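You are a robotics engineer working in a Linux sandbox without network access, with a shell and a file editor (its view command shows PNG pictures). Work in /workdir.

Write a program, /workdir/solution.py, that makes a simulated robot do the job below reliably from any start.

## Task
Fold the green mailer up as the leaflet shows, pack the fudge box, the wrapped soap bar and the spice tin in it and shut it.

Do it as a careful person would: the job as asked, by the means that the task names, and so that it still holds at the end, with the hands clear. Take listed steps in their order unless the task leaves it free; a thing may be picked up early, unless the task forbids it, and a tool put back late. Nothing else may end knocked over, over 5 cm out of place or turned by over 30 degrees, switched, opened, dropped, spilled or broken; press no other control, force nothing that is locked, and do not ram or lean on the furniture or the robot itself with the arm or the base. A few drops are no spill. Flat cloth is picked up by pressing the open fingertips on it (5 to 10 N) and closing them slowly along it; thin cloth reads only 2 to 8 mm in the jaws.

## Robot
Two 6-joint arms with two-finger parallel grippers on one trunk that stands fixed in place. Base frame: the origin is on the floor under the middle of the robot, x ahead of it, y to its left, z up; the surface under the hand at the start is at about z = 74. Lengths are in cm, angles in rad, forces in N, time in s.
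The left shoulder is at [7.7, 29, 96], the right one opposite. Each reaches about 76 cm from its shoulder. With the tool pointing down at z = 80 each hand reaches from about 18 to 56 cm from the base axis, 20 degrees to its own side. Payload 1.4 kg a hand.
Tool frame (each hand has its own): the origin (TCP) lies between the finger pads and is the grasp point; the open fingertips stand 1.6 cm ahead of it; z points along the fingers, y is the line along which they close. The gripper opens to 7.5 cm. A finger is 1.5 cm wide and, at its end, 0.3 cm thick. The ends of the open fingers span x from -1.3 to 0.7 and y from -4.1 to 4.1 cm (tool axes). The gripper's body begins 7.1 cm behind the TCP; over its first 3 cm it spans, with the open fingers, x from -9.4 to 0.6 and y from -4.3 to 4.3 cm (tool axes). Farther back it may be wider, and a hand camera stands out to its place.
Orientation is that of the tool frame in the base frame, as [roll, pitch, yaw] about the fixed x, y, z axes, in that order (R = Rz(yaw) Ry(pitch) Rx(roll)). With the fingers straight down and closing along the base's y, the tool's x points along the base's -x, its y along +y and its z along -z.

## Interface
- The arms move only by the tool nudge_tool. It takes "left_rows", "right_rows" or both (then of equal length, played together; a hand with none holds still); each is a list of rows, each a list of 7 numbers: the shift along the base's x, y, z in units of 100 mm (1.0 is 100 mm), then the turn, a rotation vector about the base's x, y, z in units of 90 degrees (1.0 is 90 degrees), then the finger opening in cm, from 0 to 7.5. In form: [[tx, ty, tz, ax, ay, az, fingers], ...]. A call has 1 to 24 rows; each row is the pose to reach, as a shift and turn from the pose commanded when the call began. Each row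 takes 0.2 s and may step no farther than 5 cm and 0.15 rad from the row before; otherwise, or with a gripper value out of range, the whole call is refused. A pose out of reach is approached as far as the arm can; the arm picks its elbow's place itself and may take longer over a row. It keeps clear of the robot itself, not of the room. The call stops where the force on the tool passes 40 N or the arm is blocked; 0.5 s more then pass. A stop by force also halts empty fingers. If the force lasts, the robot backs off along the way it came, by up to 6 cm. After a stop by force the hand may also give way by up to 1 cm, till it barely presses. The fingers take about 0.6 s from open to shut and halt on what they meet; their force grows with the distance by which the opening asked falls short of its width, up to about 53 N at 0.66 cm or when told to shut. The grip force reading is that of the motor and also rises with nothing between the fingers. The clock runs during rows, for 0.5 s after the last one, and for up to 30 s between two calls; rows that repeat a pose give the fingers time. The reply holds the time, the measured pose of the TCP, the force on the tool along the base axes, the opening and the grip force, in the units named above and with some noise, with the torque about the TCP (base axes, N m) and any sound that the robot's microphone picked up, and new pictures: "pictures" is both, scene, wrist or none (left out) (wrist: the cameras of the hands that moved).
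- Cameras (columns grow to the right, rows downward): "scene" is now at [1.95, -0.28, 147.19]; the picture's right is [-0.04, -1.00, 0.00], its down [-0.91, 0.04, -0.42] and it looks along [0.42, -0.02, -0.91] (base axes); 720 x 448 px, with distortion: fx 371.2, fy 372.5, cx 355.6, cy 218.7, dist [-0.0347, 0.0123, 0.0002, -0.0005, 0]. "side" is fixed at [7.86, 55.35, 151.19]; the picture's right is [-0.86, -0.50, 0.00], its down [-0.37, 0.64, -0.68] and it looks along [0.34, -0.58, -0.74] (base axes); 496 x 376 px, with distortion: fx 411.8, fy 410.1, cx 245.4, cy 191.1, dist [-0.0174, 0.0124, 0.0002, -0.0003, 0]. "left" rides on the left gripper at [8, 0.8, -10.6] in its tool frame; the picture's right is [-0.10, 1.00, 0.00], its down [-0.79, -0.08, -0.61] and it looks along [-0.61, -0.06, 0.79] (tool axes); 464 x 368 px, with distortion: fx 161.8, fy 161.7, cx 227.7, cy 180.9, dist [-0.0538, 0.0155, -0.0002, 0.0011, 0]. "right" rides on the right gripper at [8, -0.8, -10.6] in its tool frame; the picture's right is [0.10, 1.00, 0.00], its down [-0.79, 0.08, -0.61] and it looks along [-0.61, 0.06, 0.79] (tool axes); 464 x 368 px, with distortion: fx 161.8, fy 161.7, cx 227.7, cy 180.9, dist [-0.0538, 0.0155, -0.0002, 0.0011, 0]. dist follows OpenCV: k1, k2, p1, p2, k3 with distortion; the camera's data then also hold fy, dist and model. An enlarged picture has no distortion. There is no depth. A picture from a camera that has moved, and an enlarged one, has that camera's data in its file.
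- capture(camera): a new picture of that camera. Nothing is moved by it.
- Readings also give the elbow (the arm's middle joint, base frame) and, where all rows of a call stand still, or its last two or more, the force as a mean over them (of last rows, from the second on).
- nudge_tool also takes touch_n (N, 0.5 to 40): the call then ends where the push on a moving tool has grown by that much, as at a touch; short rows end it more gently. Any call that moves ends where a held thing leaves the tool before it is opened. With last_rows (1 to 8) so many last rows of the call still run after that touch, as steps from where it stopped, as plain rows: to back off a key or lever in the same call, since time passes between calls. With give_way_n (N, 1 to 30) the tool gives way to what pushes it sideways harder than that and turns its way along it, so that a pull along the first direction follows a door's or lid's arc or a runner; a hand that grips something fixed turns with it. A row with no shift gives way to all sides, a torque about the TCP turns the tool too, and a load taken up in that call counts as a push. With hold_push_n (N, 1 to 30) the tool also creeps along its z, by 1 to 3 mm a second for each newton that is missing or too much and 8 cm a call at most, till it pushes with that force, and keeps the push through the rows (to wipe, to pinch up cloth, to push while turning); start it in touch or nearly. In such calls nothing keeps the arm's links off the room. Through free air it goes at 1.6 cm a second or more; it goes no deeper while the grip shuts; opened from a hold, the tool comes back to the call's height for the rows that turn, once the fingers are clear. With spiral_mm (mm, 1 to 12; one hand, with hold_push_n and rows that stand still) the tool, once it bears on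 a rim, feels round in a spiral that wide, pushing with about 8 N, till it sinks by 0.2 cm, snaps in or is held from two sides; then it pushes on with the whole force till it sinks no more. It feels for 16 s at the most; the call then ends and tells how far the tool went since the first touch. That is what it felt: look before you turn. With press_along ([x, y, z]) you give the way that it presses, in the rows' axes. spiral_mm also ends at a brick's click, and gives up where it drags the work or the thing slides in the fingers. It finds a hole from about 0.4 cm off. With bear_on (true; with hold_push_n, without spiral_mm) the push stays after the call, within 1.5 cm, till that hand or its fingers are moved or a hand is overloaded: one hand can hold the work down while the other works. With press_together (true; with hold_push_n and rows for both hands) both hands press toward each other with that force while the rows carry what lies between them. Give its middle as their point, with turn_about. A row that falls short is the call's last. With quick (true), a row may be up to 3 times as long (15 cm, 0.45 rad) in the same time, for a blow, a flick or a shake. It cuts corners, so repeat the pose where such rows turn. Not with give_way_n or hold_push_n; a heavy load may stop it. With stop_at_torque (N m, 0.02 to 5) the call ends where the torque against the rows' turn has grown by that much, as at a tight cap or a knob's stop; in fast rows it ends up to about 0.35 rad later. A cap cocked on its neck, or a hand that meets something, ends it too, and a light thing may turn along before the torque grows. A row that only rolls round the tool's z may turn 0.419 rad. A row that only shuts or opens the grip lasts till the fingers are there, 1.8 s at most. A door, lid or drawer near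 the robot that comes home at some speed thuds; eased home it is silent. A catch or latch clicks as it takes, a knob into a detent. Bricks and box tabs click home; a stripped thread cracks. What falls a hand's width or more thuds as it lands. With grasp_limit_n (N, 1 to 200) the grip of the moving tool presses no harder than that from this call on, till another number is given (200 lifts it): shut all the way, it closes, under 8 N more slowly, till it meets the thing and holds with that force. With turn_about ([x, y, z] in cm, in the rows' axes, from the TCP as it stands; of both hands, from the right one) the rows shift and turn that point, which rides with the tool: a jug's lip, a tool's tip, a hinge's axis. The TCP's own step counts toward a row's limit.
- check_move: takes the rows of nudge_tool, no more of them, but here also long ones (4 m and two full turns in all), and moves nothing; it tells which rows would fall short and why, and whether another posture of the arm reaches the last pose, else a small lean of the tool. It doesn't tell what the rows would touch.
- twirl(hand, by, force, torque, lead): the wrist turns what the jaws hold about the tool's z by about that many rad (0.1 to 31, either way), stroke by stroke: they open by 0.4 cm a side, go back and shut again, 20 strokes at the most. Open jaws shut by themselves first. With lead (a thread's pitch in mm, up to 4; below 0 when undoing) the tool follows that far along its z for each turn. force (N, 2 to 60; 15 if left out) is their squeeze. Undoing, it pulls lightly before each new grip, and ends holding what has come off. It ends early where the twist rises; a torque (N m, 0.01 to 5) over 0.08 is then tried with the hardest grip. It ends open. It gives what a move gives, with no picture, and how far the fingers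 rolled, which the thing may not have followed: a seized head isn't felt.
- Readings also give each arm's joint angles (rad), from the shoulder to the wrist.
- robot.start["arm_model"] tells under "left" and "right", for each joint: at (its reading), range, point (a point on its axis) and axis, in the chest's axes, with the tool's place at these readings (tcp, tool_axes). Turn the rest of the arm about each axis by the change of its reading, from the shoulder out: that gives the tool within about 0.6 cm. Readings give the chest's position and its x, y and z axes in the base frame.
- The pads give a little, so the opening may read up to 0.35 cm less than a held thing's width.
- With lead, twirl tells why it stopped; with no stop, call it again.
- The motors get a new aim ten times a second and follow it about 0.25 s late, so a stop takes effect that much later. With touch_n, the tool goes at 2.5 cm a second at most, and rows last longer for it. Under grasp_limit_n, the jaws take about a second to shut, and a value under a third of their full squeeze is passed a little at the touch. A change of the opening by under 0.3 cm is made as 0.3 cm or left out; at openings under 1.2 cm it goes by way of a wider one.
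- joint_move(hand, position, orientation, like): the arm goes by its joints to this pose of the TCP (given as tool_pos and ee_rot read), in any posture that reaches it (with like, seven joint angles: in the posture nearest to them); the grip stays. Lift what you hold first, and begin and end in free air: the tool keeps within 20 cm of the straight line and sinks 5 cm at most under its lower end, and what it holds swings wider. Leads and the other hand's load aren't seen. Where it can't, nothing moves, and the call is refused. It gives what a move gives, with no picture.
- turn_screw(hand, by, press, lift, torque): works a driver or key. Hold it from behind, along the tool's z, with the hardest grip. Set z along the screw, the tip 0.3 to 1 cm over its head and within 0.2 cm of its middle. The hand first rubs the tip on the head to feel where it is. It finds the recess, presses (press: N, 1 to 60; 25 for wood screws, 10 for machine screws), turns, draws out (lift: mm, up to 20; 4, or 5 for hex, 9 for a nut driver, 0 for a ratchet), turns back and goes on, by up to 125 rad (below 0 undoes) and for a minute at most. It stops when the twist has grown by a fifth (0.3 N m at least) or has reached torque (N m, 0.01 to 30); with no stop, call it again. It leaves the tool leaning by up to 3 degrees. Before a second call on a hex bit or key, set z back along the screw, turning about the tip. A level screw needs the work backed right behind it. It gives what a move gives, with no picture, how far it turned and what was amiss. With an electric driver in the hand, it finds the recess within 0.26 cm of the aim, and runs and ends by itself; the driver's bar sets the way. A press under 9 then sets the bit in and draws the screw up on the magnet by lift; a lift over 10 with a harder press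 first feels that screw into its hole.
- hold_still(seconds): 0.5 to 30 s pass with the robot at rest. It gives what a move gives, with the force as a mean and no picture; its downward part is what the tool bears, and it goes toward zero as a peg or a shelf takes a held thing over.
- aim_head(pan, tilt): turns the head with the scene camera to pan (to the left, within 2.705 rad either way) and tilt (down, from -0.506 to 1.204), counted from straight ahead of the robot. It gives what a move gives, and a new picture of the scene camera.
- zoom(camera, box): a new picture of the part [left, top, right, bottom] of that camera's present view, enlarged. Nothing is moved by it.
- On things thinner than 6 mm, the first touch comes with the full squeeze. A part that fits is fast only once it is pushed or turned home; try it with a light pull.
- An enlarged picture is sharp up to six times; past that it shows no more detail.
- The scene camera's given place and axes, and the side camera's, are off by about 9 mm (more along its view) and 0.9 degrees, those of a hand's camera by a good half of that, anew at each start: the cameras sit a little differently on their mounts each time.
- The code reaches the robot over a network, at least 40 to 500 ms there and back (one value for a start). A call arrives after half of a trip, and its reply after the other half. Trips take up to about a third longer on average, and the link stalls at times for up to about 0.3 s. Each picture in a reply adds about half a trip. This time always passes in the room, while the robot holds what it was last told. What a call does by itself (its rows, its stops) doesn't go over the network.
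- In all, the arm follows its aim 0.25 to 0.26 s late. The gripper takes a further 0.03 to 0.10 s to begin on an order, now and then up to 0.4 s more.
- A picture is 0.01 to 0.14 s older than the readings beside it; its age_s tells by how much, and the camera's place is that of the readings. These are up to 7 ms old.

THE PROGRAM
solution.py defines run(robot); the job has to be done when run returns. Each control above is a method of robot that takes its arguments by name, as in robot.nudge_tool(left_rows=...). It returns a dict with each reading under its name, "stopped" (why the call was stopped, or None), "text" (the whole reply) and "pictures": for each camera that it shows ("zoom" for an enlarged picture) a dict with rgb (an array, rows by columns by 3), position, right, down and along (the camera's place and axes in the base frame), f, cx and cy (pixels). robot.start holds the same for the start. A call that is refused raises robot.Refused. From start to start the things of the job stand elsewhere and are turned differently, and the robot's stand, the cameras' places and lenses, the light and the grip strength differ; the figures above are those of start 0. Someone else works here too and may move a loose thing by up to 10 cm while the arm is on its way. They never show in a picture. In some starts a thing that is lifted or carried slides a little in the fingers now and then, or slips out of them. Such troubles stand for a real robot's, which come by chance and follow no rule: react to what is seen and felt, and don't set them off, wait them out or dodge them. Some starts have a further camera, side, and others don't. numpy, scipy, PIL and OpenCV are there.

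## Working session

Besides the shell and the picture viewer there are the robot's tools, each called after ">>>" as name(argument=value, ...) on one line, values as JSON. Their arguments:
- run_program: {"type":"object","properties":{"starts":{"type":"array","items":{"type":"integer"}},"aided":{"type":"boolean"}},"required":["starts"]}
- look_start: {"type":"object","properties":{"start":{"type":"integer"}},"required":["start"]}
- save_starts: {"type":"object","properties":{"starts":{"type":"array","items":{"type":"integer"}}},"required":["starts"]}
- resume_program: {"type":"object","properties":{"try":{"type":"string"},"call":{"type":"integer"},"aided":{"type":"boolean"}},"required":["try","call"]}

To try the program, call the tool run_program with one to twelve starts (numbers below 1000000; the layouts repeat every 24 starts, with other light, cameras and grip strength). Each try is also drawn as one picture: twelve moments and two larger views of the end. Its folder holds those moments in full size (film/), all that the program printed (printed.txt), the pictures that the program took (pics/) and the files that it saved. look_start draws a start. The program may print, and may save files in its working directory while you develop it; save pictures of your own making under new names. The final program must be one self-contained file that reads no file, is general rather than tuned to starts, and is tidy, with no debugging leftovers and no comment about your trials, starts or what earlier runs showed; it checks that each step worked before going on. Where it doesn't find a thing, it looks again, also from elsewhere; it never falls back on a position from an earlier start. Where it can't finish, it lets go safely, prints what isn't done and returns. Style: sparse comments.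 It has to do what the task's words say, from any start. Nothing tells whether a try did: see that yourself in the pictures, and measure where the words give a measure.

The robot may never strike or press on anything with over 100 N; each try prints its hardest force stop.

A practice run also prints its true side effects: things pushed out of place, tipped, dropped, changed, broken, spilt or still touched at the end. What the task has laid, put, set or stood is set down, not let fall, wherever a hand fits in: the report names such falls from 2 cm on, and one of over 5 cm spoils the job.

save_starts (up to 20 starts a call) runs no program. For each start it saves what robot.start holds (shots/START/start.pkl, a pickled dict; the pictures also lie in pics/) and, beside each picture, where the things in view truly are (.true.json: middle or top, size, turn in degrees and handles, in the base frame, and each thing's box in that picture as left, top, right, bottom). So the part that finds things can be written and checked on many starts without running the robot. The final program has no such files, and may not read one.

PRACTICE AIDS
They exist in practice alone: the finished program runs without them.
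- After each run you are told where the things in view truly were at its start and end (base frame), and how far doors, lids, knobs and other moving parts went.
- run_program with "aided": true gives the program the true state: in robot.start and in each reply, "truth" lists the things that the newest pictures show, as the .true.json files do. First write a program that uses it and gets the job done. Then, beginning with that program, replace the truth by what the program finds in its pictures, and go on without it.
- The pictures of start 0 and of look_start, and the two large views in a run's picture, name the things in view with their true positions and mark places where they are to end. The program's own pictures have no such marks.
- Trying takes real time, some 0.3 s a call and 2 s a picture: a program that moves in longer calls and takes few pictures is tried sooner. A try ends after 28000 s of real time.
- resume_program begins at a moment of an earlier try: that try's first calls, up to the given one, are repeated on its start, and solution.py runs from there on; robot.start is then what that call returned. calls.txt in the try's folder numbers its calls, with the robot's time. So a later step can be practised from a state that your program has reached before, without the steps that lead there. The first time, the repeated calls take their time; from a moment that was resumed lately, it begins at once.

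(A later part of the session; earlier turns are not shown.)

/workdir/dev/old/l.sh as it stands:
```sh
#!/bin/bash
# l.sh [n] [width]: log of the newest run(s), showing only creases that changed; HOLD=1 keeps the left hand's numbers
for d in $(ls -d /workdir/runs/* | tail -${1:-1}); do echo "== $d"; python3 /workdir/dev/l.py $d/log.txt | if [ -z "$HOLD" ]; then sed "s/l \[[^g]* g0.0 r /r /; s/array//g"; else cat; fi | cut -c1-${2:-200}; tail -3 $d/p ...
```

```bash
cd /workdir; cat src/f_job.py | sed -n 420,900p
```

```text
    def leave_sides(self, *hands):
        self.body.move({h: [self.body.arm[h].here] for h in hands}, 1, 1)
        self.body.fingers(dict.fromkeys(hands, 3))
        self.body.move({h: [astride_side(self.m, h, back, 3) for back in (0.7, 9)] for h in hands}, 1.5)

    def fold_ears(self, h):
        self.hold_inside(OTHER[h])
        for wall in ("back", "front"):
            m, ear = self.m, f"{h} {wall} ear"
            if m[ear] < 70:
                self.approach({h: at_ear(m, h, wall, m[ear], 0, 1.5)}, 4 if wall == "back" else 7)
                self.sweep(h, lambda *args: at_ear(m, h, wall, *args), m[ear], ((20, 45, 70), (90, 115, 135), (150, 160)))
                back = [at_ear(m, h, wall, fold, 0) for fold in (150, 125, 100, 78)]
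                self.one(h, back + [back[-1].backed(8)], 2)
                self.m = m.folded({ear: 82})
                self.park(h)
                self.look({ear: 82})

    def push_wing_back(self, h):
        self.hold_side(OTHER[h])
        m = self.m
        way = [m.goal(h, (12.8, v, 12.5), slant(25, 55), FRONT, 0, push * Y) for v, push in ((1, 0), (4.5, 0), (9, 3))]
        self.approach({h: way[0]}, 3)
        self.one(h, way[1:] + way[:1], 1.5)
        self.park(h)
        self.leave_sides(OTHER[h])

    def lift_side(self, h):
        self.hold_inside(OTHER[h])
        m, start = self.m, max(self.m[h + " outer"], 0)
        slope = max(48, start + m.roll(h) + 4)

        def side(fold, least, *args):
            return lifting_side(m, h, max(fold, start), max(least, slope - 48 + min(least, 48)), *args)

        self.go({h: side(0, 44, 9, 5)})
        self.one(h, [side(0, 46, 5, 4.5), side(0, 48, 2.8, 1.5), side(0, 48, 2.8, 0)], 1.5, 3)
        self.one(h, [side(*args, 2.8, 0, 2) for args in ((10, 50), (30, 60), (50, 70), (70, 82), (92, 92))], 1.5)
        self.one(h, [side(70, 82, 2.8, 0), side(50, 75, 2.8, 0), side(50, 75, 2.8, 4), side(50, 75, 8, 4.5)], 2)
        self.m = m.folded({h + " outer": 43})

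    def roll_side(self, h):
        other, first = OTHER[h], not self.m.latched
        self.hold_inside(other) if first else self.hold_side(other)
        m = self.m
        raising = ((20.5, 4, 55, 4.5), (13.6, 4, 55, 4.5, 1.5), (12, 4.6, 42, 4.5, 1.5, 1), (10.6, 4.6, 28, 4.5, 1.5, 2))
        rolling = ((10.3, 3.8, 10, 4.5, 1, 4), (10.1, 3, 3, 3.8, 0, 4), (10.1, 2.4, 0, 2.5, 0, 3), (10.2, 2.4, 0, 1.5, 0, 2))
        self.go({h: rolling_side(m, h, 23, 7, 45, 4.5)})
        self.one(h, [rolling_side(m, h, *raising[0])], 2.5)
        self.one(h, [rolling_side(m, h, *args) for args in raising[1:] + ((10.5, 4.6, 25, 4.5, 0.5, 2),)], 1)
        self.m = m.folded({h + " outer": 88, h + " top": 15, h + " inner": 80})
        if first:
            self.release()
            self.stand_wall(other, "front")
            self.free_wall(other, "front")
            self.stand_wall(other, "back")
            self.m = self.m.folded({"front": 88, "back": 91})
        else:
            self.body.settle(other)
        m = self.recentred()
        for args in rolling:
            self.one(h, [rolling_side(m, h, *args)], 1, 1)
        self.m = m.folded({h + " outer": 90, h + " top": 60, h + " inner": 115})
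        if first:
            self.free_wall(other, "back")
            self.park(other)
        self.seat(h)
        if h in self.body.clicked:
            return self.leave_sides(*([h] if first else HANDS))
        if first:
            self.hold(other, (6.5, 0.3), *tilted(0, 31), 20)
        self.one(h, [rolling_side(m, h, *args[:4]) for args in (raising + rolling)[::-1]] + [rolling_side(m, h, 25, 7, 45, 4.5)], 1.5)
        self.m = m.folded({h + " top": 35, h + " inner": 70})
        self.park(h)
        self.release() if first else self.leave_sides(other)

    def stand_wall(self, h, wall):
        """Stands a long wall upright by its ear, so that the other ears lie low enough for the inner wall to pass."""
        m, fold = self.m, np.clip(self.m[wall], 55, 88)
        self.approach({h: round_ear(m, h, wall, fold, 4, u=9.9).backed(2)}, 6)
        self.one(h, [round_ear(m, h, wall, fold, 4, u=9.9)], 1.5)
        self.one(h, [round_ear(m, h, wall, fold, grip) for grip in (2, 0)], 1, 4, grasp_limit_n=15)
        self.one(h, [round_ear(m, h, wall, (fold + 92) / 2, 0, 6), round_ear(m, h, wall, 92, 0, 11 if wall == "front" else 16)], 1, 2)

    def free_wall(self, h, wall):
        loose = round_ear(self.m, h, wall, 90, 3)
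        self.one(h, [loose.opened(0), loose], 1, 2, grasp_limit_n=200)
        self.one(h, [loose.backed(8)], 2)

    def seat(self, h):
        """Leans the hand inward, which sets the tabs over their slots, and presses the ridge down with the palm."""
        arm = self.body.arm[h]
        arm.contact, arm.grip = PALM, 1.5
        for inward in (12, 14, 11, 15):
            self.one(h, [on_ridge(self.m, h, 7.2, 0)], 1, 2, grasp_limit_n=16)
            m = self.recentred()
            self.one(h, [on_ridge(m, h, 7.1, 0, inward)], 1, 2)
            self.body.settle(h)
            for press, less, grip in ((8, 0, 1.5), (15, 0, 1.5), (21, 1, 1.5), (25, 4, 1.5), (23, 5, 2.2)):
                self.one(h, [on_ridge(m, h, 6.5, press, inward - less).opened(grip)], 1, 4)
            if h in self.body.clicked:
                self.one(h, [on_ridge(m, h, 6.5, 23 + np.clip(30 - arm.strain, 0, 5), 7).opened(2.2)], 1, 3)
            self.one(h, [on_ridge(m, h, *args).opened(2.2) for args in ((6.6, 8, 3), (7.2, 0))], 1, grasp_limit_n=200)
            if h in self.body.clicked:
                break
        arm.contact = TIP

    # ------------------------------------------------------------ the goods

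    def pack_goods(self):
        for kind, u in zip(list(self.unpacked), (5.4, -5.4, 0)):
            self.filled = filling(self.eyes.near, self.m)
            self.achieve("not all goods are packed", lambda m: self.fuller() and not self.retrievals, self.pack, kind, u, tries=9)
            self.unpacked.remove(kind)

    def fuller(self):
        return filling(self.eyes.near, self.m) > self.filled + 9

    def pack(self, kind, u):
        if self.retrievals and self.fuller():
            return self.retrieve(kind)
        self.bring(ROOM_BOX, max(38, self.edge + 11), max(42, self.edge + 13))
        self.find_goods()
        found = [good for good in self.goods if good.kind == kind]
        if not found:
            return
        good = min(found, key=lambda good: good.centre[0] - 40 * min(good.support, 0.5))
        h = "left" if good.centre[1] > 0 else "right"
        self.goods.remove(good)
        taking = self.handiest(h, grips_on(good, False, 7.5))
        if self.hindrance(h, taking) > 0.3:
            return self.shift_good(h, good, 7.5)
        self.pick(h, good, taking)
        if abs(self.body.arm[h].width - good.width + 0.1) > 0.45:
            raise Stopped("the good isn't gripped right")
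        self.retrievals = 2
        try:
            above = self.lay(h, good, u)
        except Stopped as why:
            if self.body.arm[h].width > good.width - 1 and "left the tool" not in str(why):
                self.set_down(h, taking)
            raise
        self.retrievals = 0
        self.body.fingers({h: good.width + 0.7}, grasp_limit_n=200)
        self.one(h, [above.opened(good.width + 0.7)], 1.5)

    def pick(self, h, good, taking):
        arm = self.body.arm[h]
        self.failed.append(taking)
        self.go({h: taking.raised(7)}, grasp_limit_n=20)
        self.one(h, [taking.raised(1.8)], 2)
        self.body.settle(h)
        self.one(h, [taking.raised(0.1)], 0.6, 1)
        if arm.shortfall[2] < -0.8:
            raise Stopped("a finger came down on something")
        self.body.fingers({h: 0}, 6)
        if not 4 < arm.width < 6.3:
            raise Stopped("the good isn't in the fingers")
        self.failed.pop()
        self.load = (good.surface() - taking.p) @ taking.R

    def lay(self, h, good, u):
        """Carries a good low over the table, lifts it over the wall and lowers it to the tray's floor."""
        m, arm, tin = self.m, self.body.arm[h], good.kind == "tin"
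        level = m.R @ frame(Z, OUTWARD * SIDE[h] if tin else FRONT)
        axes = (rot(m.R @ X, 10) if tin else rot(m.R @ Y, -12 * np.sign(u))) @ level
        centre = m.point(vec(u, 0.35, 0.85)) + axes[:, 2] * HEIGHT / 2
        laying = round_good(good.kind, centre, axes, 0)
        above = laying.shifted(8.5 * axes[:, 2] + m.R @ FRONT * (0 if tin else 0.8))
        self.lift(h)
        if abs(m.local(good.centre)[0]) > 21:
            self.carry(h, round_good(good.kind, m.point(vec(18.5 * SIDE[h], -2, 3.6)), level, 0))
        self.carry(h, above)
        self.body.settle(h)
        view = self.eyes.wrist(h)
        slide = slide_in_hand(view, Good(good.kind, good.half, arm.point((centre - laying.p) @ laying.R), axes))
        if not -2.4 < slide < 1.7:
            raise Stopped("the good is held by its end")
        shift = axes[:, 0] * np.clip(-0.8 * slide, -0.7, 1.7)
        self.one(h, [above.shifted(shift), laying.shifted(shift)], 1.2, carrying=True)
        if arm.shortfall[2] < -3:
            raise Stopped("the good came down on a wall")
        self.body.settle(h)
        self.laid.append(m.local(centre))
        return above.shifted(shift)

    def lift(self, h):
        here = self.body.arm[h].here
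        within = (np.abs(self.m.local(here.p)[:2]) < (11, 7)).all()
        self.one(h, [here.raised(max(0.5, TABLE + (12 if within else 4.7) - here.p[2]))], 1.5, carrying=True)

    def set_down(self, h, setting):
        self.lift(h)
        self.carry(h, setting.opened(0).raised(3))
        self.one(h, [setting.opened(0)], 1, carrying=True)
        self.body.fingers({h: 6.5}, grasp_limit_n=200)
        self.one(h, [setting.opened(6.5).raised(7)], 2)

    def shift_good(self, h, good, opening):
        """Sets a good that lies awkwardly down on a free spot where the hand gets at it well."""
        taking, things = self.handiest(h, grips_on(good, True, opening)), np.r_[self.things(), self.m.surface()][:, :2]
        spots = sorted((vec(x, -SIDE[h] * y, TABLE + HEIGHT / 2) for x in range(30, 51, 2) for y in range(26, 43, 2)),
                       key=lambda spot: norm(spot - good.centre) + 6 * max(0, 8 - norm(things - spot[:2], axis=1).min()))
        turns = [rot(Z, way - np.degrees(np.arctan2(taking.R[1, 0], taking.R[0, 0]))) for way in (90, -90)]
        setting = self.handiest(h, [Goal(spot + R @ (taking.p - good.centre), R @ taking.R, 7.5) for spot in spots[:3] for R in turns])
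        self.pick(h, good, taking)
        self.set_down(h, setting)

    def retrieve(self, kind):
        """Takes out a good that has fallen into the tray, so that it can be laid properly."""
        self.retrievals -= 1
        floor = self.m.point(np.mgrid[-7:7.1:0.5, -3.5:3.6:0.5, :1].reshape(3, -1).T)
        found = [good for good in Outlines(self.eyes.close_up(floor, 9)).candidates(kind, floor[:, :2], CARD)
                 if all(norm(self.m.local(good.centre) - place) > 3 for place in self.laid)]
        if found:
            good = max(found, key=lambda good: good.support)
            h = min(HANDS, key=lambda h: self.awkwardness(h, grips_on(good, True, good.width + 1.3)[::3]).min())
            self.shift_good(h, good, good.width + 1.3)

    # ------------------------------------------------------------ the lid

    def shut_lid(self):
        self.goods = []
        self.ready_lid()
        self.achieve("the lid isn't shut", lambda m: lid_tilt(m) > 84 and min(m[wing] for wing in WINGS) > 35, self.close_lid, "right",
                     expected={"lid": 90, "flap": 88, **dict.fromkeys(WINGS, 90)}, tries=5)

    def ready_lid(self):
        least = 55 if lid_tilt(self.m) < 16 else 62
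        if self.m["flap"] < least or min(self.m[wing] for wing in WINGS) < 55:
            self.achieve("the lid isn't open", lambda m: lid_tilt(m) < 16, self.open_lid, expected={"lid": 0})
            for h in HANDS:
                self.achieve(f"the {h} wing isn't bent", lambda m: m[h + " wing"] > 55, self.bend_wing, h, expected={h + " wing": 66})
            self.achieve("the flap isn't bent", lambda m: m["flap"] > least, self.bend_flap, "right", expected={"flap": 66})

    def close_lid(self, h):
        if lid_tilt(self.m) > 62:
            self.approach({h: on_lid(self.m, h, lid_tilt(self.m), 7)}, 6)
        else:
            self.ready_lid()
            self.tuck_flap(h)
        m = self.m
        self.one(h, [on_lid(m, h, 88, 7, 8), on_lid(m, h, 93, 7, 12, -3)], 1, 3)
        self.one(h, [on_lid(m, h, 90, 6.5), on_lid(m, h, 90, 6.5).raised(14)], 2)
        self.m = m.folded({"lid": 90, "flap": 88})

    def square_up(self):
        if lid_tilt(self.m) < 20:
            self.bring(ROOM_BOX, max(38.5, self.edge + 11), max(43, self.edge + 13))
        return self.m

    def bend_wing(self, hand):
        """Grips the wing and turns it far in, while the other hand holds the mailer by the other wing."""
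        m = self.square_up()
        start = {h: m[h + " wing"] for h in HANDS}

        def wing(h, fold, grip, r=4):
            if h == hand:
                return round_wing(m, h, max(fold, start[h]), 51, grip, r)
            return round_wing(m, h, min(start[h], max(start[h] - 22, 175 - fold)), 70, grip, r)

        self.go({h: wing(h, -20, 6, 9) for h in HANDS})
        self.both(wing, [(-20, 6)], 2.5)
        self.both(wing, [(-20, 2), (-20, 0)], 1, 4)
        self.both(wing, [(fold, 0) for fold in (20, 45, 70, 95, 115, 132)], 1.5, 2)
        self.both(wing, [(fold, 0) for fold in (105, 85, 70)], 1.5)
        self.body.fingers(dict.fromkeys(HANDS, 3))
        self.both(wing, [(68, 3, 10)], 2.5)
        self.m = m.folded({hand + " wing": 66})

    def bend_flap(self, h):
        """Grips the flap and turns it level while the box rocks back; then the rear finger alone pushes it on."""
        m = self.square_up()
        lid, start = lid_tilt(m), lid_tilt(m) + m["flap"]

        def round_flap(fold, grip, s=2.9, more=0, press=0):
            lean_back = ramp(fold, [start, max(start + 8, 60)], [lid, -25])
            return at_flap(m, h, lean_back, fold, max(fold, 12) + more, grip, s, press * vec(0, 0.25, -1), TIP)

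        def behind_flap(lean_back, fold, tilt, grip, s, press=0):
            return at_flap(m, h, lean_back, fold, tilt, grip, s, -press * Z, finger(grip, -1))

        self.go({h: round_flap(start + 8, 7.5, 8, 8)})
        self.one(h, [round_flap(start + 4, 7.5, more=4)], 2.5)
        self.one(h, [round_flap(start, grip) for grip in (2, 0)], 1, 3)
        self.one(h, [round_flap(fold, 0, press=4.5) for fold in (10, 25, 40, 55, 70, 82) if fold > start or fold > 80], 1.5)
        self.one(h, [behind_flap(-24, 84 + 2 * i, 82, 0.7 * i, 2.9, 6.8).opened(0.7 * (i - 1)) for i in (1, 2, 3, 4)], 2, 1)
        sunk = self.body.arm[h].shortfall[2]
        if sunk < 0.3:
            self.one(h, [behind_flap(-24, ramp(m["flap"], [15, 45], [101, 106]), 82, 2.8, 2.9, min(11, 6.8 - 1.5 * sunk))], 0.3, 2)
        self.one(h, [behind_flap(*args) for args in ((-18, 90, 72, 4, 3), (-10, 72, 55, 5.5, 3.2), (-5, 56, 45, 7, 5), (-5, 50, 45, 7, 8))], 1.5)
        self.m = m.folded({"flap": 66})

    def swing_lid(self, to):
        """Sweeps both wings in between loosely held jaws and leads the lid to that tilt."""
        m = self.square_up()
        start = lid_tilt(m)

        def lid(h, *args):
            return round_lid(m, h, *args)

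        ahead = ramp(start, [30, 45], [3, 2.3])
        self.go({h: lid(h, start, 18, ahead, 4.5, 8.5) for h in HANDS})
        self.both(lid, [(start, 14, ahead, 4.5)], 2.5)
        self.body.settle(*HANDS)
        self.both(lid, [(start, *args) for args in ((11.5, ahead, 4.5), (8.6, ahead, 4.4), (7, ahead - 0.4, 3.6), (6.1, 1.95, 2.1))], 1, 1)
        self.both(lid, [(fold, 6.1, 1.95, 2.1, 6.8, max(0, to / 47 * fold / 30)) for fold in np.linspace(start, to, 5)[1:]], 1.5, 2)
        self.m = m.folded({"lid": to, **dict.fromkeys(WINGS, 88)})

    def leave_wings(self, *hands):
        ways = (6.6, 2.4, 3.6), (11, 2.3, 3.6), (18, 2.2, 3.6, 8)
        self.body.move({h: [round_lid(self.m, h, max(0, self.m["lid"] - 1), *args) for args in ways] for h in hands}, 1.3)

    def open_lid(self):
        self.swing_lid(-22)
        self.m = self.m.folded({"lid": 0})
        self.leave_wings(*HANDS)

    def tuck_flap(self, h):
        """Pinches the flap under over the lid's corner and lowers it behind the front wall."""
        self.swing_lid(50)
        self.leave_wings(h)
        other, arm = OTHER[h], self.body.arm[h]
        hold = round_lid(self.m, other, 50, 6.1, 1.95, 2.1)
        m = self.recentred()
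        bending = [over_corner(m, h, 47, *args) for args in (
            (min(m["flap"], 70), 4.3, 5, 4, 0, 0, 10), (85, 4.3, 5, 1.5, 1, 0.5, 5), (104, 4.3, 4.5, 0.7, 1.5, 1.2), (118, 4.3, 4.3, 0, 2.5, 1.5))]
        self.approach({h: bending[0]}, 4)
        self.body.move({h: bending[1:], other: [hold.pushing(m.R @ FRONT * pull) for pull in (1.5, 2.2, 2.5)]}, 1, 1)
        m = self.recentred()
        self.one(h, [over_corner(m, h, 49, 122, 4.3, 4.3, 0, 3, 1)], 1, 1)
        self.leave_wings(other)
        for args in ((52, 124, 4.2, 4.4, 0, 3, 0.7), (61, 124, 3.9, 5.2, 0, 3.5, 0.5), (71, 122, 3.6, 6, 0, 4)):
            self.one(h, [over_corner(m, h, *args)], 1, 1)
            m = self.recentred()
            lag = (over_corner(m, h, *args).p - arm.here.p) @ m.R
            if args[0] > 60 and (lag[1] > 1.35 or lag[2] < -1.2):
                self.one(h, bending[::-1] + [bending[0].backed(7)], 1.2)
                raise Stopped("the flap doesn't go in")
        for args in ((78, 6.3, 6, 12, 4.9), (82, 6.5, 7, 3)):
            self.one(h, [on_lid(m, h, *args)], 1, 2)


def run(robot):
    job = Job(robot)
    try:
        job.run()
    except (Stuck, Stopped, robot.Refused) as why:
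        print(f"The mailer is not {', not '.join(job.undone)}: {why}")
        job.let_go()
    else:
        print("The mailer is folded, packed and shut.")
```

```bash
cd /workdir; cat src/e_poses.py; ls runs/123_start372 runs/123_start372/film; ls runs/123_start372/pics | head -80
```

```text
# ---------------------------------------------------------------- where the fingers go
# Each is a goal for hand h at mailer m, written for the right hand in the mailer's axes.

FRONT, OUTWARD = -Y, X
LID_HINGE, LID_LENGTH = vec(0, 5.65, 6.25), 11.05


def lean(tilt, bearing=0):
    """The fingers' way for a hand that leans by tilt: at bearing 0 outward, at 90 toward the robot."""
    (c, s), (out, front) = cos_sin(tilt), cos_sin(bearing)
    return -vec(s * out, -s * front, c)


def slant(out, front):
    return -vec(np.tan(rad(out)), -np.tan(rad(front)), 1)


def tilted(out, front):
    R = rot(Y, out) @ rot(X, front)
    return -R[:, 2], -R[:, 1]


def finger(grip, which):
    return vec(0, which * grip / 2, 1.6)


def panel_axes(flat, inner, fold):
    """The way along a panel and its inner normal, once it is folded from these."""
    c, s = cos_sin(fold)
    return flat * c + inner * s, inner * c - flat * s


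def at_side_edge(m, h, fold, u, z, push, lift):
    along, normal = panel_axes(OUTWARD, Z, fold)
    aslant = rot(Z, 9)
    return m.goal(h, vec(u - 6.4, 0, z) + 6.4 * along, aslant @ slant(min(15, 85 - fold), -9), aslant @ FRONT, 7.5,
                  normal * lift - along * push, finger(7.5, -1))


def round_inner_wall(m, h, depth, grip, slope, front):
    along = panel_axes(OUTWARD, Z, slope)[0]
    return m.goal(h, vec(16.5, 0, CARD) + along * (6 - depth), panel_axes(-along, Y, front)[0], FRONT, grip)


def at_front_wall(m, h, fold, gain, gap=0):
    """The front finger's pad lifts the wall by its edge, and later its tip pushes on the face."""
    along, normal = panel_axes(FRONT, Z, fold)
    front, grip = ramp(fold, [60, 150], [18, 8]), ramp(fold, [50, 100], [7.5, 4])
    below = np.clip(6.3 * np.sin(rad(m["front"])) - 0.15, 0.3, 1.6)
    tip = along * 6.3 + below * slant(0, front) if fold < 72 else along * 4.65 - normal * 0.2
    low = ramp(m["front"], [6, 10], [3, 0])
    lift = gain * ramp(fold - m["front"], [0, 15, 60, 80], [0, 4.2, 4.5, 5.5]) - ramp(fold - m["front"], [0, 8], [low, 0])
    force = normal * lift - along * ramp(fold, [30, 60], [6 + low, 0])
    return m.goal(h, vec(5, -5.65 - gap, 0.15) + tip, slant(ramp(fold, [20, 110], [14, 27]), front), OUTWARD, grip,
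                  force, finger(grip, 1))


def under_lid(m, h, fold, gain, r, u, gap=0):
    along, normal = panel_axes(Y, Z, fold)
    tip = vec(u, 5.65, 0.15) + along * r - normal * (ramp(fold, [20, 70, 110], [2.6, 1.2, 0.6]) + gap)
    way = lean(ramp(fold, [20, 70, 120, 160], [58, 55, 40, 25]), ramp(fold, [20, 60, 110, 150], [5, -10, -10, 0]))
    return m.goal(h, np.maximum(tip, (-99, -99, 1.5)), way, FRONT, 0, normal * gain * 27 / r)


def on_back_wall(m, h, fold, r, press):
    return m.goal(h, vec(3, 5.65, 0.5) + panel_axes(Y, Z, fold)[0] * r, slant(15, -3), FRONT, 0, -press * Z)


def at_ear(m, h, wall, fold, gain, gap=0):
    back = wall == "back"
    give = ramp(fold, [0, 20, 60, 100, 140, 175], [0, 3, 3, 0, -6, -14]) * (gain > 0)
    up, inner = panel_axes(Y if back else FRONT, Z, m[wall] + give)
    along, normal = panel_axes(OUTWARD, inner, fold)
    tip = (vec(9.5, 5.65 if back else -5.65, 0.15) + up * (ramp(fold, [90, 150], [2.2, 1.5]) + 0.4 * back)
           + along * ramp(fold, [0, 40, 100, 150], [3.4, 2.8, 2.8, 3.5]) - normal * (0.6 + gap))
    if back:
        tilt, bearing, roll = (ramp(fold, [20, 45, 60, 80, 100, 140, 160], row) for row in (
            [55, 50, 45, 45, 45, 45, 45], [-6, 25, 48, 65, 72, 76, 76], [8, 10, 5, 15, 35, 52, 55]))
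        z = lean(tilt, bearing)
        x = rot(-z, roll) @ frame(z, rot(Z, -bearing) @ FRONT)[:, 0]
    else:
        z = slant(ramp(fold, [-30, 0, 90], [5, 10, 25]), ramp(fold, [0, 90, 170], [10, 12, 5]))
        x = rot(Z, np.clip(fold, 30, 90)) @ -OUTWARD
    return m.goal(h, tip, z, x, 0, normal * gain * ramp(fold, [60, 130, 175], [1.3, 2, 3]))


def round_ear(m, h, wall, fold, grip, press=0, u=9.7):
    back = wall == "back"
    up, inner = panel_axes(Y if back else FRONT, Z, fold)
    tilt = 40 - 0.7 * (92 - fold) if back else 18 + 0.7 * (92 - fold)
    return m.goal(h, vec(u, 5.65 if back else -5.65, 0.15) + up * 2.6 + inner * 3.7, *tilted(0, tilt), grip, -press * Z, TCP)


def lifting_side(m, h, fold, slope, r, grip, lift=0):
    along, normal = panel_axes(OUTWARD, Z, fold)
    tip = vec(9.8, 0, 0.15) + along * 6.77 + panel_axes(OUTWARD, Z, slope)[0] * r
    return m.goal(h, tip, *tilted(90 - slope, 25), grip, normal * lift)


def rolling_side(m, h, u, z, out, grip, push=0, press=0):
    """The outer finger stands the outer wall up while the inner one rolls the inner wall over."""
    return m.goal(h, vec(u, ramp(out, [28, 55], [3.1, 1.5]), z), *tilted(out, ramp(out, [0, 28, 55], [49, 42, 30])), grip,
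                  vec(-push, 0, -press), finger(grip, -1))


def astride_side(m, h, back, grip, press=0):
    return m.goal(h, vec(9.55, 3.1, 2), *tilted(0, 49), grip).backed(back).pushing(-press * Z)


def astride_front(m, h, grip):
    return m.goal(h, vec(3.2, -5.65, 3.8), slant(18, 4), OUTWARD, grip)


def on_ridge(m, h, z, press, inward=0):
    return m.goal(h, vec(9.4 - inward / 20, -4.1, z), *tilted(-inward, 56), 1.5, -press * Z, PALM)


def round_lid(m, h, fold, u, ahead, grip, r=6.8, pull=0):
    """From the side, with the front fingertip that far ahead of the lid."""
    up, inner = panel_axes(Z, FRONT, fold)
    return m.goal(h, LID_HINGE + OUTWARD * u + up * r + inner * ahead, panel_axes(-up, -OUTWARD, 58)[0], up, grip,
                  (inner - up) * pull, finger(grip, -1))


def round_wing(m, h, fold, tilt, grip, r=4):
    up, inner = panel_axes(Z, FRONT, lid_tilt(m))
    along = panel_axes(OUTWARD, inner, fold)[0]
    return m.goal(h, LID_HINGE + OUTWARD * 8.73 + up * 7.2 + along * r, panel_axes(-up, -along, tilt)[0], along, grip, at=TCP)


def lid_tilt(m):
    return m["back"] + m["lid"] - 90


def on_outside(lid, r, flap=0, s=0):
    """A point on the outside of the lid, or of its flap."""
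    along, inner = panel_axes(Z, FRONT, lid + flap)
    return LID_HINGE + OUTWARD * 1.5 + panel_axes(Z, FRONT, lid)[0] * r + along * s - inner * 0.15


def from_top(tilt, out):
    return panel_axes(-panel_axes(Z, FRONT, tilt)[0], -OUTWARD, out)[0], OUTWARD


def at_flap(m, h, lid, fold, tilt, grip, s, force, at):
    return m.goal(h, on_outside(lid, LID_LENGTH, fold - lid, s), *from_top(tilt, 10), grip, force, at)


def over_corner(m, h, lid, flap, s, r, gap, press=0, push=0, least_tilt=0):
    """The front finger on the flap and the rear one on the lid."""
    front, inner = on_outside(lid, LID_LENGTH, flap, s), panel_axes(Z, FRONT, lid)[1]
    span = on_outside(lid, r) - front
    tilt = max(least_tilt, np.degrees(np.arctan2(span[2], span[1])))
    grip = min(7.5, span @ inner / (panel_axes(Y, Z, tilt)[0] @ inner) + gap)
    return m.goal(h, front, *from_top(tilt, 16), grip, vec(0, push, -press), finger(grip, 1))


def on_lid(m, h, lid, r, press=0, tilt=0, grip=7.5):
    return m.goal(h, on_outside(lid, r), *from_top(tilt, 10), grip, -press * Z, finger(grip, -1))


def beside_box(m, h):
    return m.goal(h, (16, 0, 19), lean(55), OUTWARD, 0)


def parked(h):
    return Goal(vec(27, -40 * SIDE[h], 98), frame(-Z, -X), 0)


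def round_good(kind, centre, axes, grip, tilt=24):
    """The hand leans along the first of the good's axes and closes along the second."""
    return Goal(centre + axes @ vec(0.5 if kind == "tin" else tilt / 18.5, 0, 1.1), axes @ frame(panel_axes(-Z, -X, tilt)[0], X), grip)


def grips_on(good, askew, opening):
    """The grips from which a good can be laid in the mailer, or those that just serve to shift it."""
    tilts, sways, skews = ((24, 5, -14), (0, -10, 10), (0, -15, 15)) if askew else ([24], [0], [0])
    turns = range(0, 360, 30) if good.kind == "tin" else [turn + skew for turn in (0, 180) for skew in skews]
    return [round_good(good.kind, good.centre + Z * abs(sway) / 20, rot(Z, turn) @ good.axes @ rot(X, sway), opening, tilt)
            for sway in sways for tilt in tilts for turn in turns]


SIGHTS = [((12, 0, 10), lean(0), FRONT), ((22, 0, 7), lean(15), FRONT), ((14, -4, 12), tilted(45, 25)[0], FRONT),
          ((11, 3, 7), tilted(0, 49)[0], FRONT), ((12, -8, 14), slant(10, -10), FRONT), ((20, -8, 16), lean(10), FRONT - X),
          ((11, 6, 10), lean(55, -10), FRONT), ((10, 3, 13), lean(58), Z), ((13, 2, 13), lean(55), OUTWARD),
          ((13, -3, 15), slant(16, 20), OUTWARD), ((15, -2, 9), tilted(0, 20)[0], OUTWARD), ((15, -4, 7), slant(18, 4), OUTWARD)]


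runs/123_start372:
calls.txt
ck1.pkl
ck2.pkl
ck2_113.pkl
ck2_127.pkl
ck2_99.pkl
film
film.png
log.txt
pics
printed.txt
solution.py
views.pkl

runs/123_start372/film:
00_0s.png
01_16s.png
02_38s.png
03_56s.png
04_69s.png
05_88s.png
06_107s.png
07_132s.png
08_158s.png
09_192s.png
10_227s.png
11_255s.png
000_left.json
000_left.png
000_right.json
000_right.png
000_scene.json
000_scene.png
000_side.json
000_side.png
004_scene.json
004_scene.png
005_zoom.json
005_zoom.png
007_left.json
007_left.png
008_right.json
008_right.png
011_left.json
011_left.png
012_right.json
012_right.png
014_left.json
014_left.png
015_right.json
015_right.png
018_left.json
018_left.png
019_right.json
019_right.png
021_left.json
021_left.png
022_right.json
022_right.png
025_left.json
025_left.png
026_right.json
026_right.png
028_left.json
028_left.png
029_right.json
029_right.png
032_left.json
032_left.png
033_right.json
033_right.png
037_left.json
037_left.png
038_right.json
038_right.png
041_left.json
041_left.png
042_right.json
042_right.png
044_left.json
044_left.png
045_right.json
045_right.png
047_left.json
047_left.png
048_right.json
048_right.png
049_zoom.json
049_zoom.png
052_scene.json
052_scene.png
053_zoom.json
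053_zoom.png
054_scene.json
054_scene.png
055_zoom.json
055_zoom.png
056_zoom.json
056_zoom.png
072_zoom.json
072_zoom.png
073_scene.json
073_scene.png
074_zoom.json
074_zoom.png
075_zoom.json
075_zoom.png
```

View /workdir/runs/123_start372/film.png

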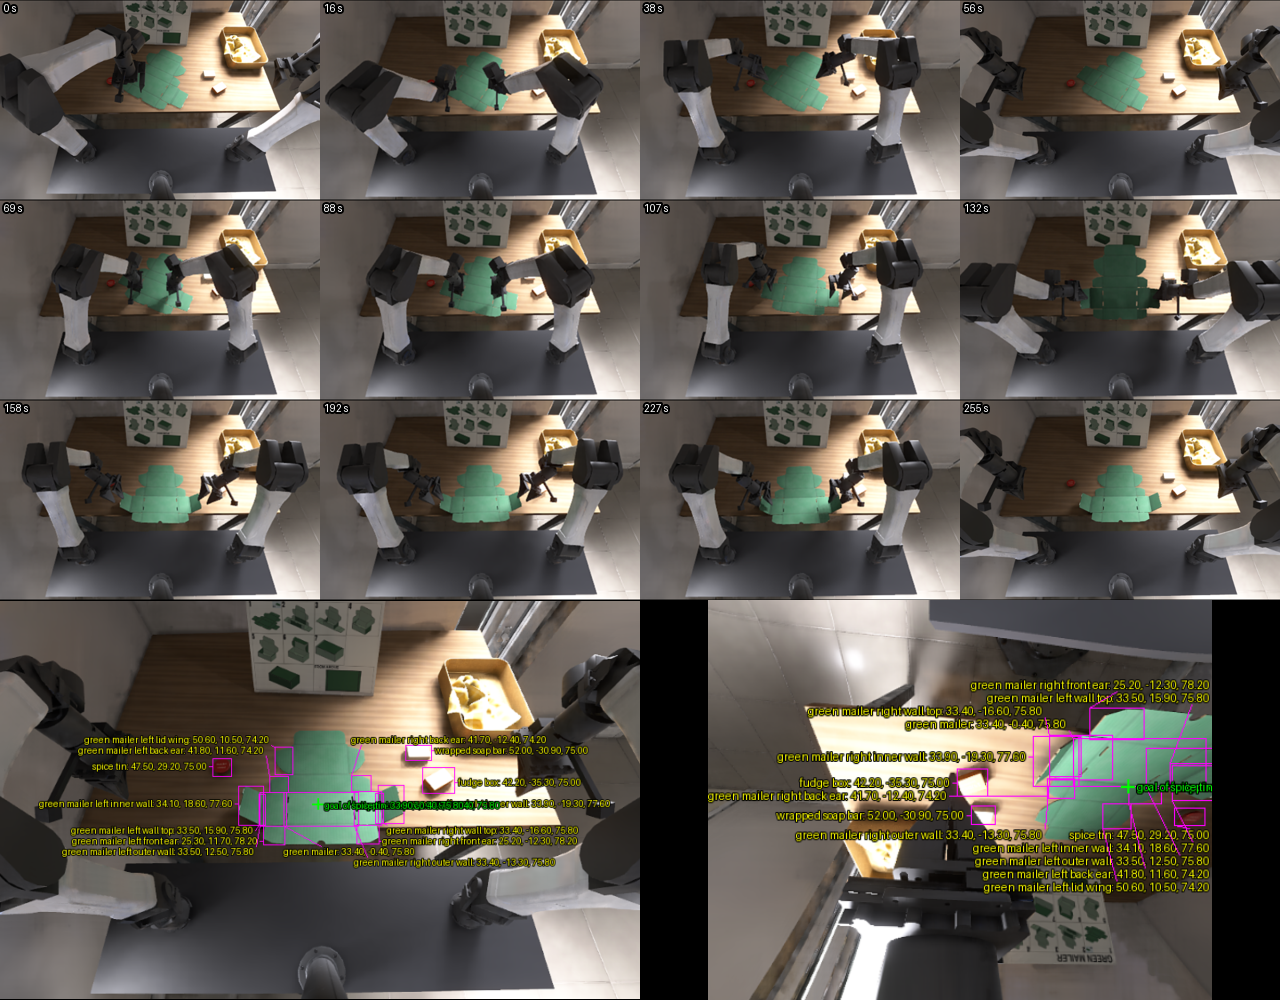

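```bash
cd /workdir; cat src/a_motion.py; cat dev/l.sh dev/mk.sh; ls dev
```

```text
"""Folds the green mailer, packs the fudge, the soap and the tin in it, and shuts it."""
import copy
import re
from contextlib import suppress

import cv2
import numpy as np
from scipy import ndimage
from scipy.optimize import least_squares
from scipy.spatial.transform import Rotation

HANDS = ("left", "right")
SIDE = {"left": -1, "right": 1}
OTHER = {"left": "right", "right": "left"}
TABLE = 74.0
rad, ramp, norm = np.radians, np.interp, np.linalg.norm


class Stopped(Exception):
    """A move was cut short."""


class Stuck(Exception):
    """A step could not be done."""


def vec(*values):
    return np.array(values, float)


def unit(v):
    return np.asarray(v, float) / norm(v)


def turned(vector):
    return cv2.Rodrigues(np.asarray(vector, float))[0]


def rotvec(R):
    return Rotation.from_matrix(R).as_rotvec()


def rot(axis, degrees):
    return turned(unit(axis) * rad(degrees))


def cos_sin(degrees):
    return np.cos(rad(degrees)), np.sin(rad(degrees))


def frame(z, x):
    z = unit(z)
    x = unit(x - z * (x @ z))
    return np.stack([x, np.cross(z, x), z], 1)


def twist(point, axis):
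    S = np.zeros((4, 4))
    S[:3, :3] = np.cross(np.eye(3), axis)
    S[:3, 3] = np.cross(point, axis)
    return S


def swings(twists, angles):
    a = np.asarray(angles)[..., None, None]
    return np.eye(4) + np.sin(a) * twists + (1 - np.cos(a)) * (twists @ twists)


def carried(T, points):
    return (T[..., :3, :3] @ points[..., None])[..., 0] + T[..., :3, 3]


X, Y, Z = np.eye(3)
TCP, TIP, PALM, CAMERA = vec(0, 0, 0), vec(0, 0, 1.6), vec(0.6, 0, -7.1), vec(8, 0, -11.7)
HAND_CORNERS = vec((-9.4, -5, -9), (-9.4, 5, -9), (11, -4.4, -11.7), (11, 4.4, -11.7))


# ---------------------------------------------------------------- the arms

class Kinematics:
    JOINTS = [0, 1, 3, 4, 5, 6]

    def __init__(self, model, chest):
        self.at = np.array(model["at"])[self.JOINTS]
        self.low, self.high = np.array(model["range"])[self.JOINTS].T
        self.point = np.array(model["point"])[self.JOINTS] + chest
        self.axis = np.array([unit(model["axis"][i]) for i in self.JOINTS])
        self.tcp = np.array(model["tcp"]) + chest
        self.R = Rotation.from_matrix(np.array(model["tool_axes"]).T).as_matrix()
        self.twists = np.array([twist(p, a) for p, a in zip(self.point, self.axis)])

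    def corrected(self, offsets, shift, tilt):
        new, B, foot = copy.copy(self), turned([*tilt, 0]), self.point[0]
        new.at, new.axis, new.R = self.at - offsets, self.axis @ B.T, B @ self.R
        new.point, new.tcp = ((p - foot) @ B.T + foot + shift for p in (self.point, self.tcp))
        new.twists = np.array([twist(p, a) for p, a in zip(new.point, new.axis)])
        return new

    def links(self, q):
        T = swings(self.twists, q - self.at)
        for i in range(1, 6):
            T[..., i, :, :] = T[..., i - 1, :, :] @ T[..., i, :, :]
        return T

    def pose(self, q):
        T = self.links(q)[..., 5, :, :]
        return carried(T, self.tcp), T[..., :3, :3] @ self.R

    def jacobian(self, q, at=TCP):
        T = self.links(q)
        axes = (T[:, :3, :3] @ self.axis[..., None])[..., 0]
        return np.cross(axes, carried(T[5], self.tcp + self.R @ at) - carried(T, self.point)), axes

    def solve(self, p, R, q):
        """Joint angles for a pose, and by how much they miss it. Out of reach, the place counts more than the lean."""
        low, high = np.maximum(self.low + 0.04, [-9, -9, 0.35, -9, -9, -9]), self.high - 0.04
        for weight in [20] * 25 + [4] * 15:
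            pq, Rq = self.pose(q)
            turn = rotvec(R @ Rq.T)
            miss = norm(np.r_[p - pq, 20 * turn])
            if miss < 3e-3:
                break
            levers, axes = self.jacobian(q)
            J = np.r_[levers.T, weight * axes.T]
            for _ in range(2):
                step = J.T @ np.linalg.solve(J @ J.T + 0.5 * np.eye(6), np.r_[p - pq, weight * turn])
                J = J * np.where(step > 0, q < high, q > low)
            q = np.clip(q + step * min(1, 0.4 / (np.abs(step).max() + 1e-9)), low, high)
        return q, miss

    def reach(self, goal):
        """The joint angles for a goal, sought from a middling posture, and by how much they miss it."""
        ahead = goal.p - 20 * goal.R[:, 2] - self.point[0]
        home = self.point[3] - self.point[0]
        pan = np.arctan2(np.cross(home, ahead) @ self.axis[0], home[:2] @ ahead[:2])
        seeds = [vec(self.at[0] + pan, 0.5, 1.7, 1.0, 1.57, roll) for roll in (0, -1.4, 1.4)]
        return min((self.solve(goal.p, goal.R, q) for q in seeds), key=lambda found: round(found[1], 2))

    def spheres(self, q, grip, load=()):
        """Balls that fill the hand, the points of a load in it, and the forearm."""
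        balls = [(*point, 0.4) for point in load]
        for z, back, thick in ((1.3, 0.9, 0.35), (0.2, 1.7, 0.5), (-1.2, 2.9, 0.75), (-2.6, 4.2, 1.1), (-4, 5.6, 1.6), (-5.6, 7.8, 2.3)):
            balls += [(x, side * (grip + thick) / 2, z, max(thick / 2, 0.4))
                      for x in np.linspace(0.4 - back, 0.2, int(back / 1.7) + 2) for side in (-1, 1)]
        wide = max(5, grip / 2 + 2.7) - 1.5
        balls += [(x, y, -8.6, 1.7) for x in np.linspace(-8.1, -0.7, 5) for y in np.linspace(-wide, wide, 4)]
        balls += [(-4.4, 0, z, 3.2) for z in (-12, -14.5, -17)] + [(x, 0, -12.8, 0.9) for x in (0, 2, 4, 6)] + [(8.7, 0, -11.7, 2.5)]
        balls, T = np.array(balls), self.links(q)
        hand = (balls[:, :3] @ self.R.T + self.tcp) @ T[..., 5, :3, :3].swapaxes(-1, -2) + T[..., 5, None, :3, 3]
        mix = np.zeros((9, 6))
        mix[:6, 2], mix[:6, 3] = np.linspace(1, 0, 6), np.linspace(0, 1, 6)
        mix[6:, 3], mix[6:, 4], mix[6:, 5] = (0.5, 0, 0), (0.5, 1, 0), (0, 0, 1)
        motor = carried(T[..., 4:5, :, :], self.point[4] + 3.2 * self.axis[4] * np.sign(self.axis[4] @ (self.point[4] - self.point[5])))
        return np.concatenate([hand, mix @ carried(T, self.point), motor], -2), np.r_[balls[:, 3], [4.2] * 9, 3.6]


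class Goal:
    """A pose of the TCP, a finger opening, and the force that the hand is to exert there."""

    def __init__(self, p, R, grip=None, force=(0, 0, 0), q=None):
        self.p, self.R, self.grip, self.force, self.q = np.asarray(p, float), R, grip, np.array(force, float), q

    def shifted(self, by):
        return Goal(self.p + by, self.R, self.grip)

    def raised(self, by):
        return self.shifted(Z * by)

    def backed(self, by):
        return self.shifted(-self.R[:, 2] * by)

    def slack(self):
        return self.shifted(0)

    def pushing(self, force):
        return Goal(self.p, self.R, self.grip, self.force + force)

    def opened(self, grip):
        return Goal(self.p, self.R, grip, self.force)


class Arm:
    """Turns wanted poses into commands that allow for the joints' friction and softness."""
    FRICTION = vec(0.005, 0.017, 0.014, 0.018, 0.018, 0.015)
    STIFFNESS = vec(80, 80, 80, 10, 10, 10) * 100

    def __init__(self, hand, start):
        self.hand, self.contact = hand, TIP
        self.nominal = self.kin = Kinematics(start["arm_model"][hand], np.array(start["chest position"]))
        self.read(start)
        self.rebase()
        self.grip = 7.5

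    def read(self, reply):
        h = self.hand
        self.reading = np.array(reply[h + "_tool_pos"], float), Rotation.from_euler("xyz", reply[h + "_ee_rot"]).as_matrix()
        self.joints, self.width = np.array(reply[h + "_joint angles"], float), reply[h + "_grip_width"]
        self.strain = norm(reply[h + "_wrist_force"])
        self.q = self.nominal.solve(*self.reading, self.joints[Kinematics.JOINTS])[0]

    def rebase(self):
        self.sent, self.want, self.lead, self.force = self.reading, self.q, np.zeros(6), np.zeros(3)
        self.adrift = True

    def point(self, at=TIP):
        p, R = self.kin.pose(self.q)
        return p + R @ at

    @property
    def here(self):
        return Goal(*self.kin.pose(self.q), self.grip)

    @property
    def shortfall(self):
        p, R = self.kin.pose(self.want)
        return p + R @ TIP - self.point()

    @property
    def exerted(self):
        """The force that the fingertips exert, judged by how far they fall short."""
        levers = self.kin.jacobian(self.q, TIP)[0]
        return self.force + np.linalg.solve(levers.T / self.STIFFNESS @ levers, self.shortfall)

    def path(self, goal, speed):
        """Joint angles and forces, row by row, from the last command to the goal."""
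        q, (p, R) = self.want, self.kin.pose(self.want)
        if goal.q is not None:
            probe = self.kin.pose(np.linspace(q, goal.q, 7))[0]
            n = int(max(norm(np.diff(probe, axis=0), axis=1).sum() / speed, np.abs(goal.q - q).max() / 0.1)) + 1
            qs = np.linspace(q, goal.q, n + 1)
        else:
            turn = rotvec(goal.R @ R.T)
            n = int(max(norm(goal.p - p) / speed, norm(turn) / 0.08, norm(goal.force - self.force) / 4)) + 1
            qs = [q]
            for s in np.arange(1, n + 1) / n:
                qs.append(self.kin.solve(p + (goal.p - p) * s, turned(turn * s) @ R, qs[-1])[0])
        return np.c_[qs, np.linspace(self.force, goal.force, n + 1)]

    def command(self, q, force, grip):
        self.lead = np.clip(self.lead + (q - self.want) * 4, np.minimum(-self.FRICTION, self.lead),
                            np.maximum(self.FRICTION, self.lead))
        self.want, self.force, self.grip = q, force, grip
        aim = q + self.lead + self.kin.jacobian(q, self.contact)[0] @ force / self.STIFFNESS
        p, R = self.nominal.pose(np.clip(aim, self.kin.low + 0.01, self.kin.high - 0.01))
        x, _, z = p + R @ CAMERA
        return p + X * max(0, ramp(z, [94, 100], [ramp(abs(R[0, 1]), [0.7, 0.95], [19, 20.5]), 10]) - x), R, grip

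    def correction(self):
        error = self.want - self.q
        held, way = self.nominal.solve(*self.sent, self.q)[0] - self.q, np.sign(error)
        self.lead = np.where(np.abs(error) > 0.002, way * np.clip(held * way, 0.85 * self.FRICTION, 0.05), held - error)
        return self.command(self.want, self.force, self.grip)


class Body:
    def __init__(self, robot):
        self.robot, self.clicked = robot, set()
        self.arm = {h: Arm(h, robot.start) for h in HANDS}

    def move(self, ways, speed=2.5, rest=0, **options):
        """Runs each hand through its goals; the hands reach their n-th goals together."""
        rows = {h: [] for h in ways}
        for i in range(max(map(len, ways.values()))):
            goals = {h: way[min(i, len(way) - 1)] for h, way in ways.items()}
            paths = {h: self.arm[h].path(goal, speed) for h, goal in goals.items()}
            n = max(map(len, paths.values())) - 1
            for h, path in paths.items():
                arm, grip = self.arm[h], goals[h].grip
                grips = np.linspace(arm.grip, arm.grip if grip is None else grip, n + 1)
                states = np.array([ramp(np.linspace(0, len(path) - 1, n + 1), range(len(path)), c) for c in path.T]).T
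                rows[h] += [arm.command(state[:6], state[6:], g) for state, g in zip(states[1:], grips[1:])]
        self.play({h: seq + seq[-1:] * rest for h, seq in rows.items()}, **options)

    def settle(self, *hands):
        for _ in range(2):
            off = [h for h in hands if norm(self.arm[h].shortfall) > 0.15]
            self.play({h: [self.arm[h].correction()] * 2 for h in off})

    def anchor(self, h):
        """A stop leaves the commanded pose only roughly known; a move by joints sets it outright."""
        arm, (p, R) = self.arm[h], self.arm[h].sent
        try:
            arm.read(self.robot.joint_move(hand=h, position=p.tolist(), like=arm.joints.tolist(),
                                           orientation=Rotation.from_matrix(R).as_euler("xyz").tolist()))
            arm.adrift = False
        except self.robot.Refused:
            pass

    def fingers(self, grips, rest=3, **options):
        for h, grip in grips.items():
            self.arm[h].grip = grip
        self.play({h: [self.arm[h].sent + (grip,)] * rest for h, grip in grips.items()}, **options)

    def play(self, rows, carrying=False, **options):
        """Plays rows of commanded poses. Unless the hand is carrying, card that leaves the fingers is no loss."""
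        movers, missed = set(rows), 0
        while any(rows.values()):
            rows, args = self.shortened(rows), dict(options)
            for h, seq in rows.items():
                p0, R0 = self.arm[h].sent
                args[h + "_rows"] = [[*map(float, (p - p0) / 10), *map(float, rotvec(R @ R0.T) / (np.pi / 2)), float(grip)]
                                     for p, R, grip in seq[:24]]
            reply = self.robot.nudge_tool(**args)
            if "click" in reply["text"] and len(movers) == 1:
                self.clicked |= movers
            lost = not carrying and re.search(r"stopped in row (\d+).*left the tool", reply["text"])
            short = re.findall(r"(\w+) hand out of reach.*?row (\d+).*?short by ([\d.]+) cm and ([\d.]+) rad", reply["text"])
            played = int(lost[1]) - 1 if lost else int(short[0][1]) if short else 24
            for h, arm in self.arm.items():
                arm.read(reply)
                if lost:
                    rows.setdefault(h, [arm.sent + (arm.grip,)] * max(map(len, rows.values())))
                    arm.sent, arm.adrift = arm.reading, True
                elif h in rows:
                    arm.sent = rows[h][:played][-1][:2]
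            for h, _, distance, angle in short:
                missed, self.arm[h].adrift = missed + float(distance) + 4 * float(angle) + 0.05, True
            if not lost and (reply["stopped"] or missed > 1.3):
                for h in HANDS if reply["stopped"] else rows:
                    self.arm[h].rebase()
                raise Stopped(reply["stopped"] or "out of reach")
            rows = {h: seq[played:] for h, seq in rows.items()}

    def shortened(self, rows):
        """The same rows, with more put in wherever a step would be too long."""
        out, last = {h: [] for h in rows}, {h: self.arm[h].sent for h in rows}
        for step in zip(*rows.values()):
            step = dict(zip(rows, step))
            turn = {h: rotvec(step[h][1] @ last[h][1].T) for h in rows}
            n = 1 + int(max(max(norm(step[h][0] - last[h][0]) / 4.8, norm(turn[h]) / 0.145) for h in rows))
            for h, (p, R, grip) in step.items():
                p0, R0 = last[h]
                out[h] += [(p0 + (p - p0) * s, turned(turn[h] * s) @ R0, grip) for s in np.arange(1, n + 1) / n]
                last[h] = (p, R)
        return out


#!/bin/bash
# l.sh [run] : compact log
r=${1:-$(ls /workdir/runs | tail -1)}
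sed -E 's/ (fudge|soap|spice)\[[^]]*\]t[0-9]+//g; s/; the commanded pose.*//; s/stopped in row [0-9]+ //; s/\[ +/[/g; s/  +/ /g' /workdir/runs/$r/log.txt | cut -c1-190
#!/bin/bash
# mk.sh "python settings": builds the dev solution.py;  mk.sh final: builds the clean one
cd /workdir
if [ "$1" = final ]; then cat src/*.py > solution.py; else
( cat src/*.py; echo "MOCK, USE_TRUTH, GOODS_TRUTH, SPY_ZOOMS, RESUME, LAST = False, False, False, True, None, 99"; echo "$1"; cat dev/harness.py $2 ) > solution.py; fi
python3 -m py_compile solution.py
c1.py
c2.py
c3.py
c4.py
core.py
devtools.py
ed.py
harness.py
ik1.py
l.sh
mk.sh
mock.py
mont.py
o_drop.py
old
plan.py
rect.py
steps1.py
t.sh
t1.py
t10.py
t6.py
t7.py
t8.py
t9.py
te.py
tg.py
tr.py
ts.py
tw.py
tw2.py
tw3.py
views.py
x1.py
x2.py
x3.py
```

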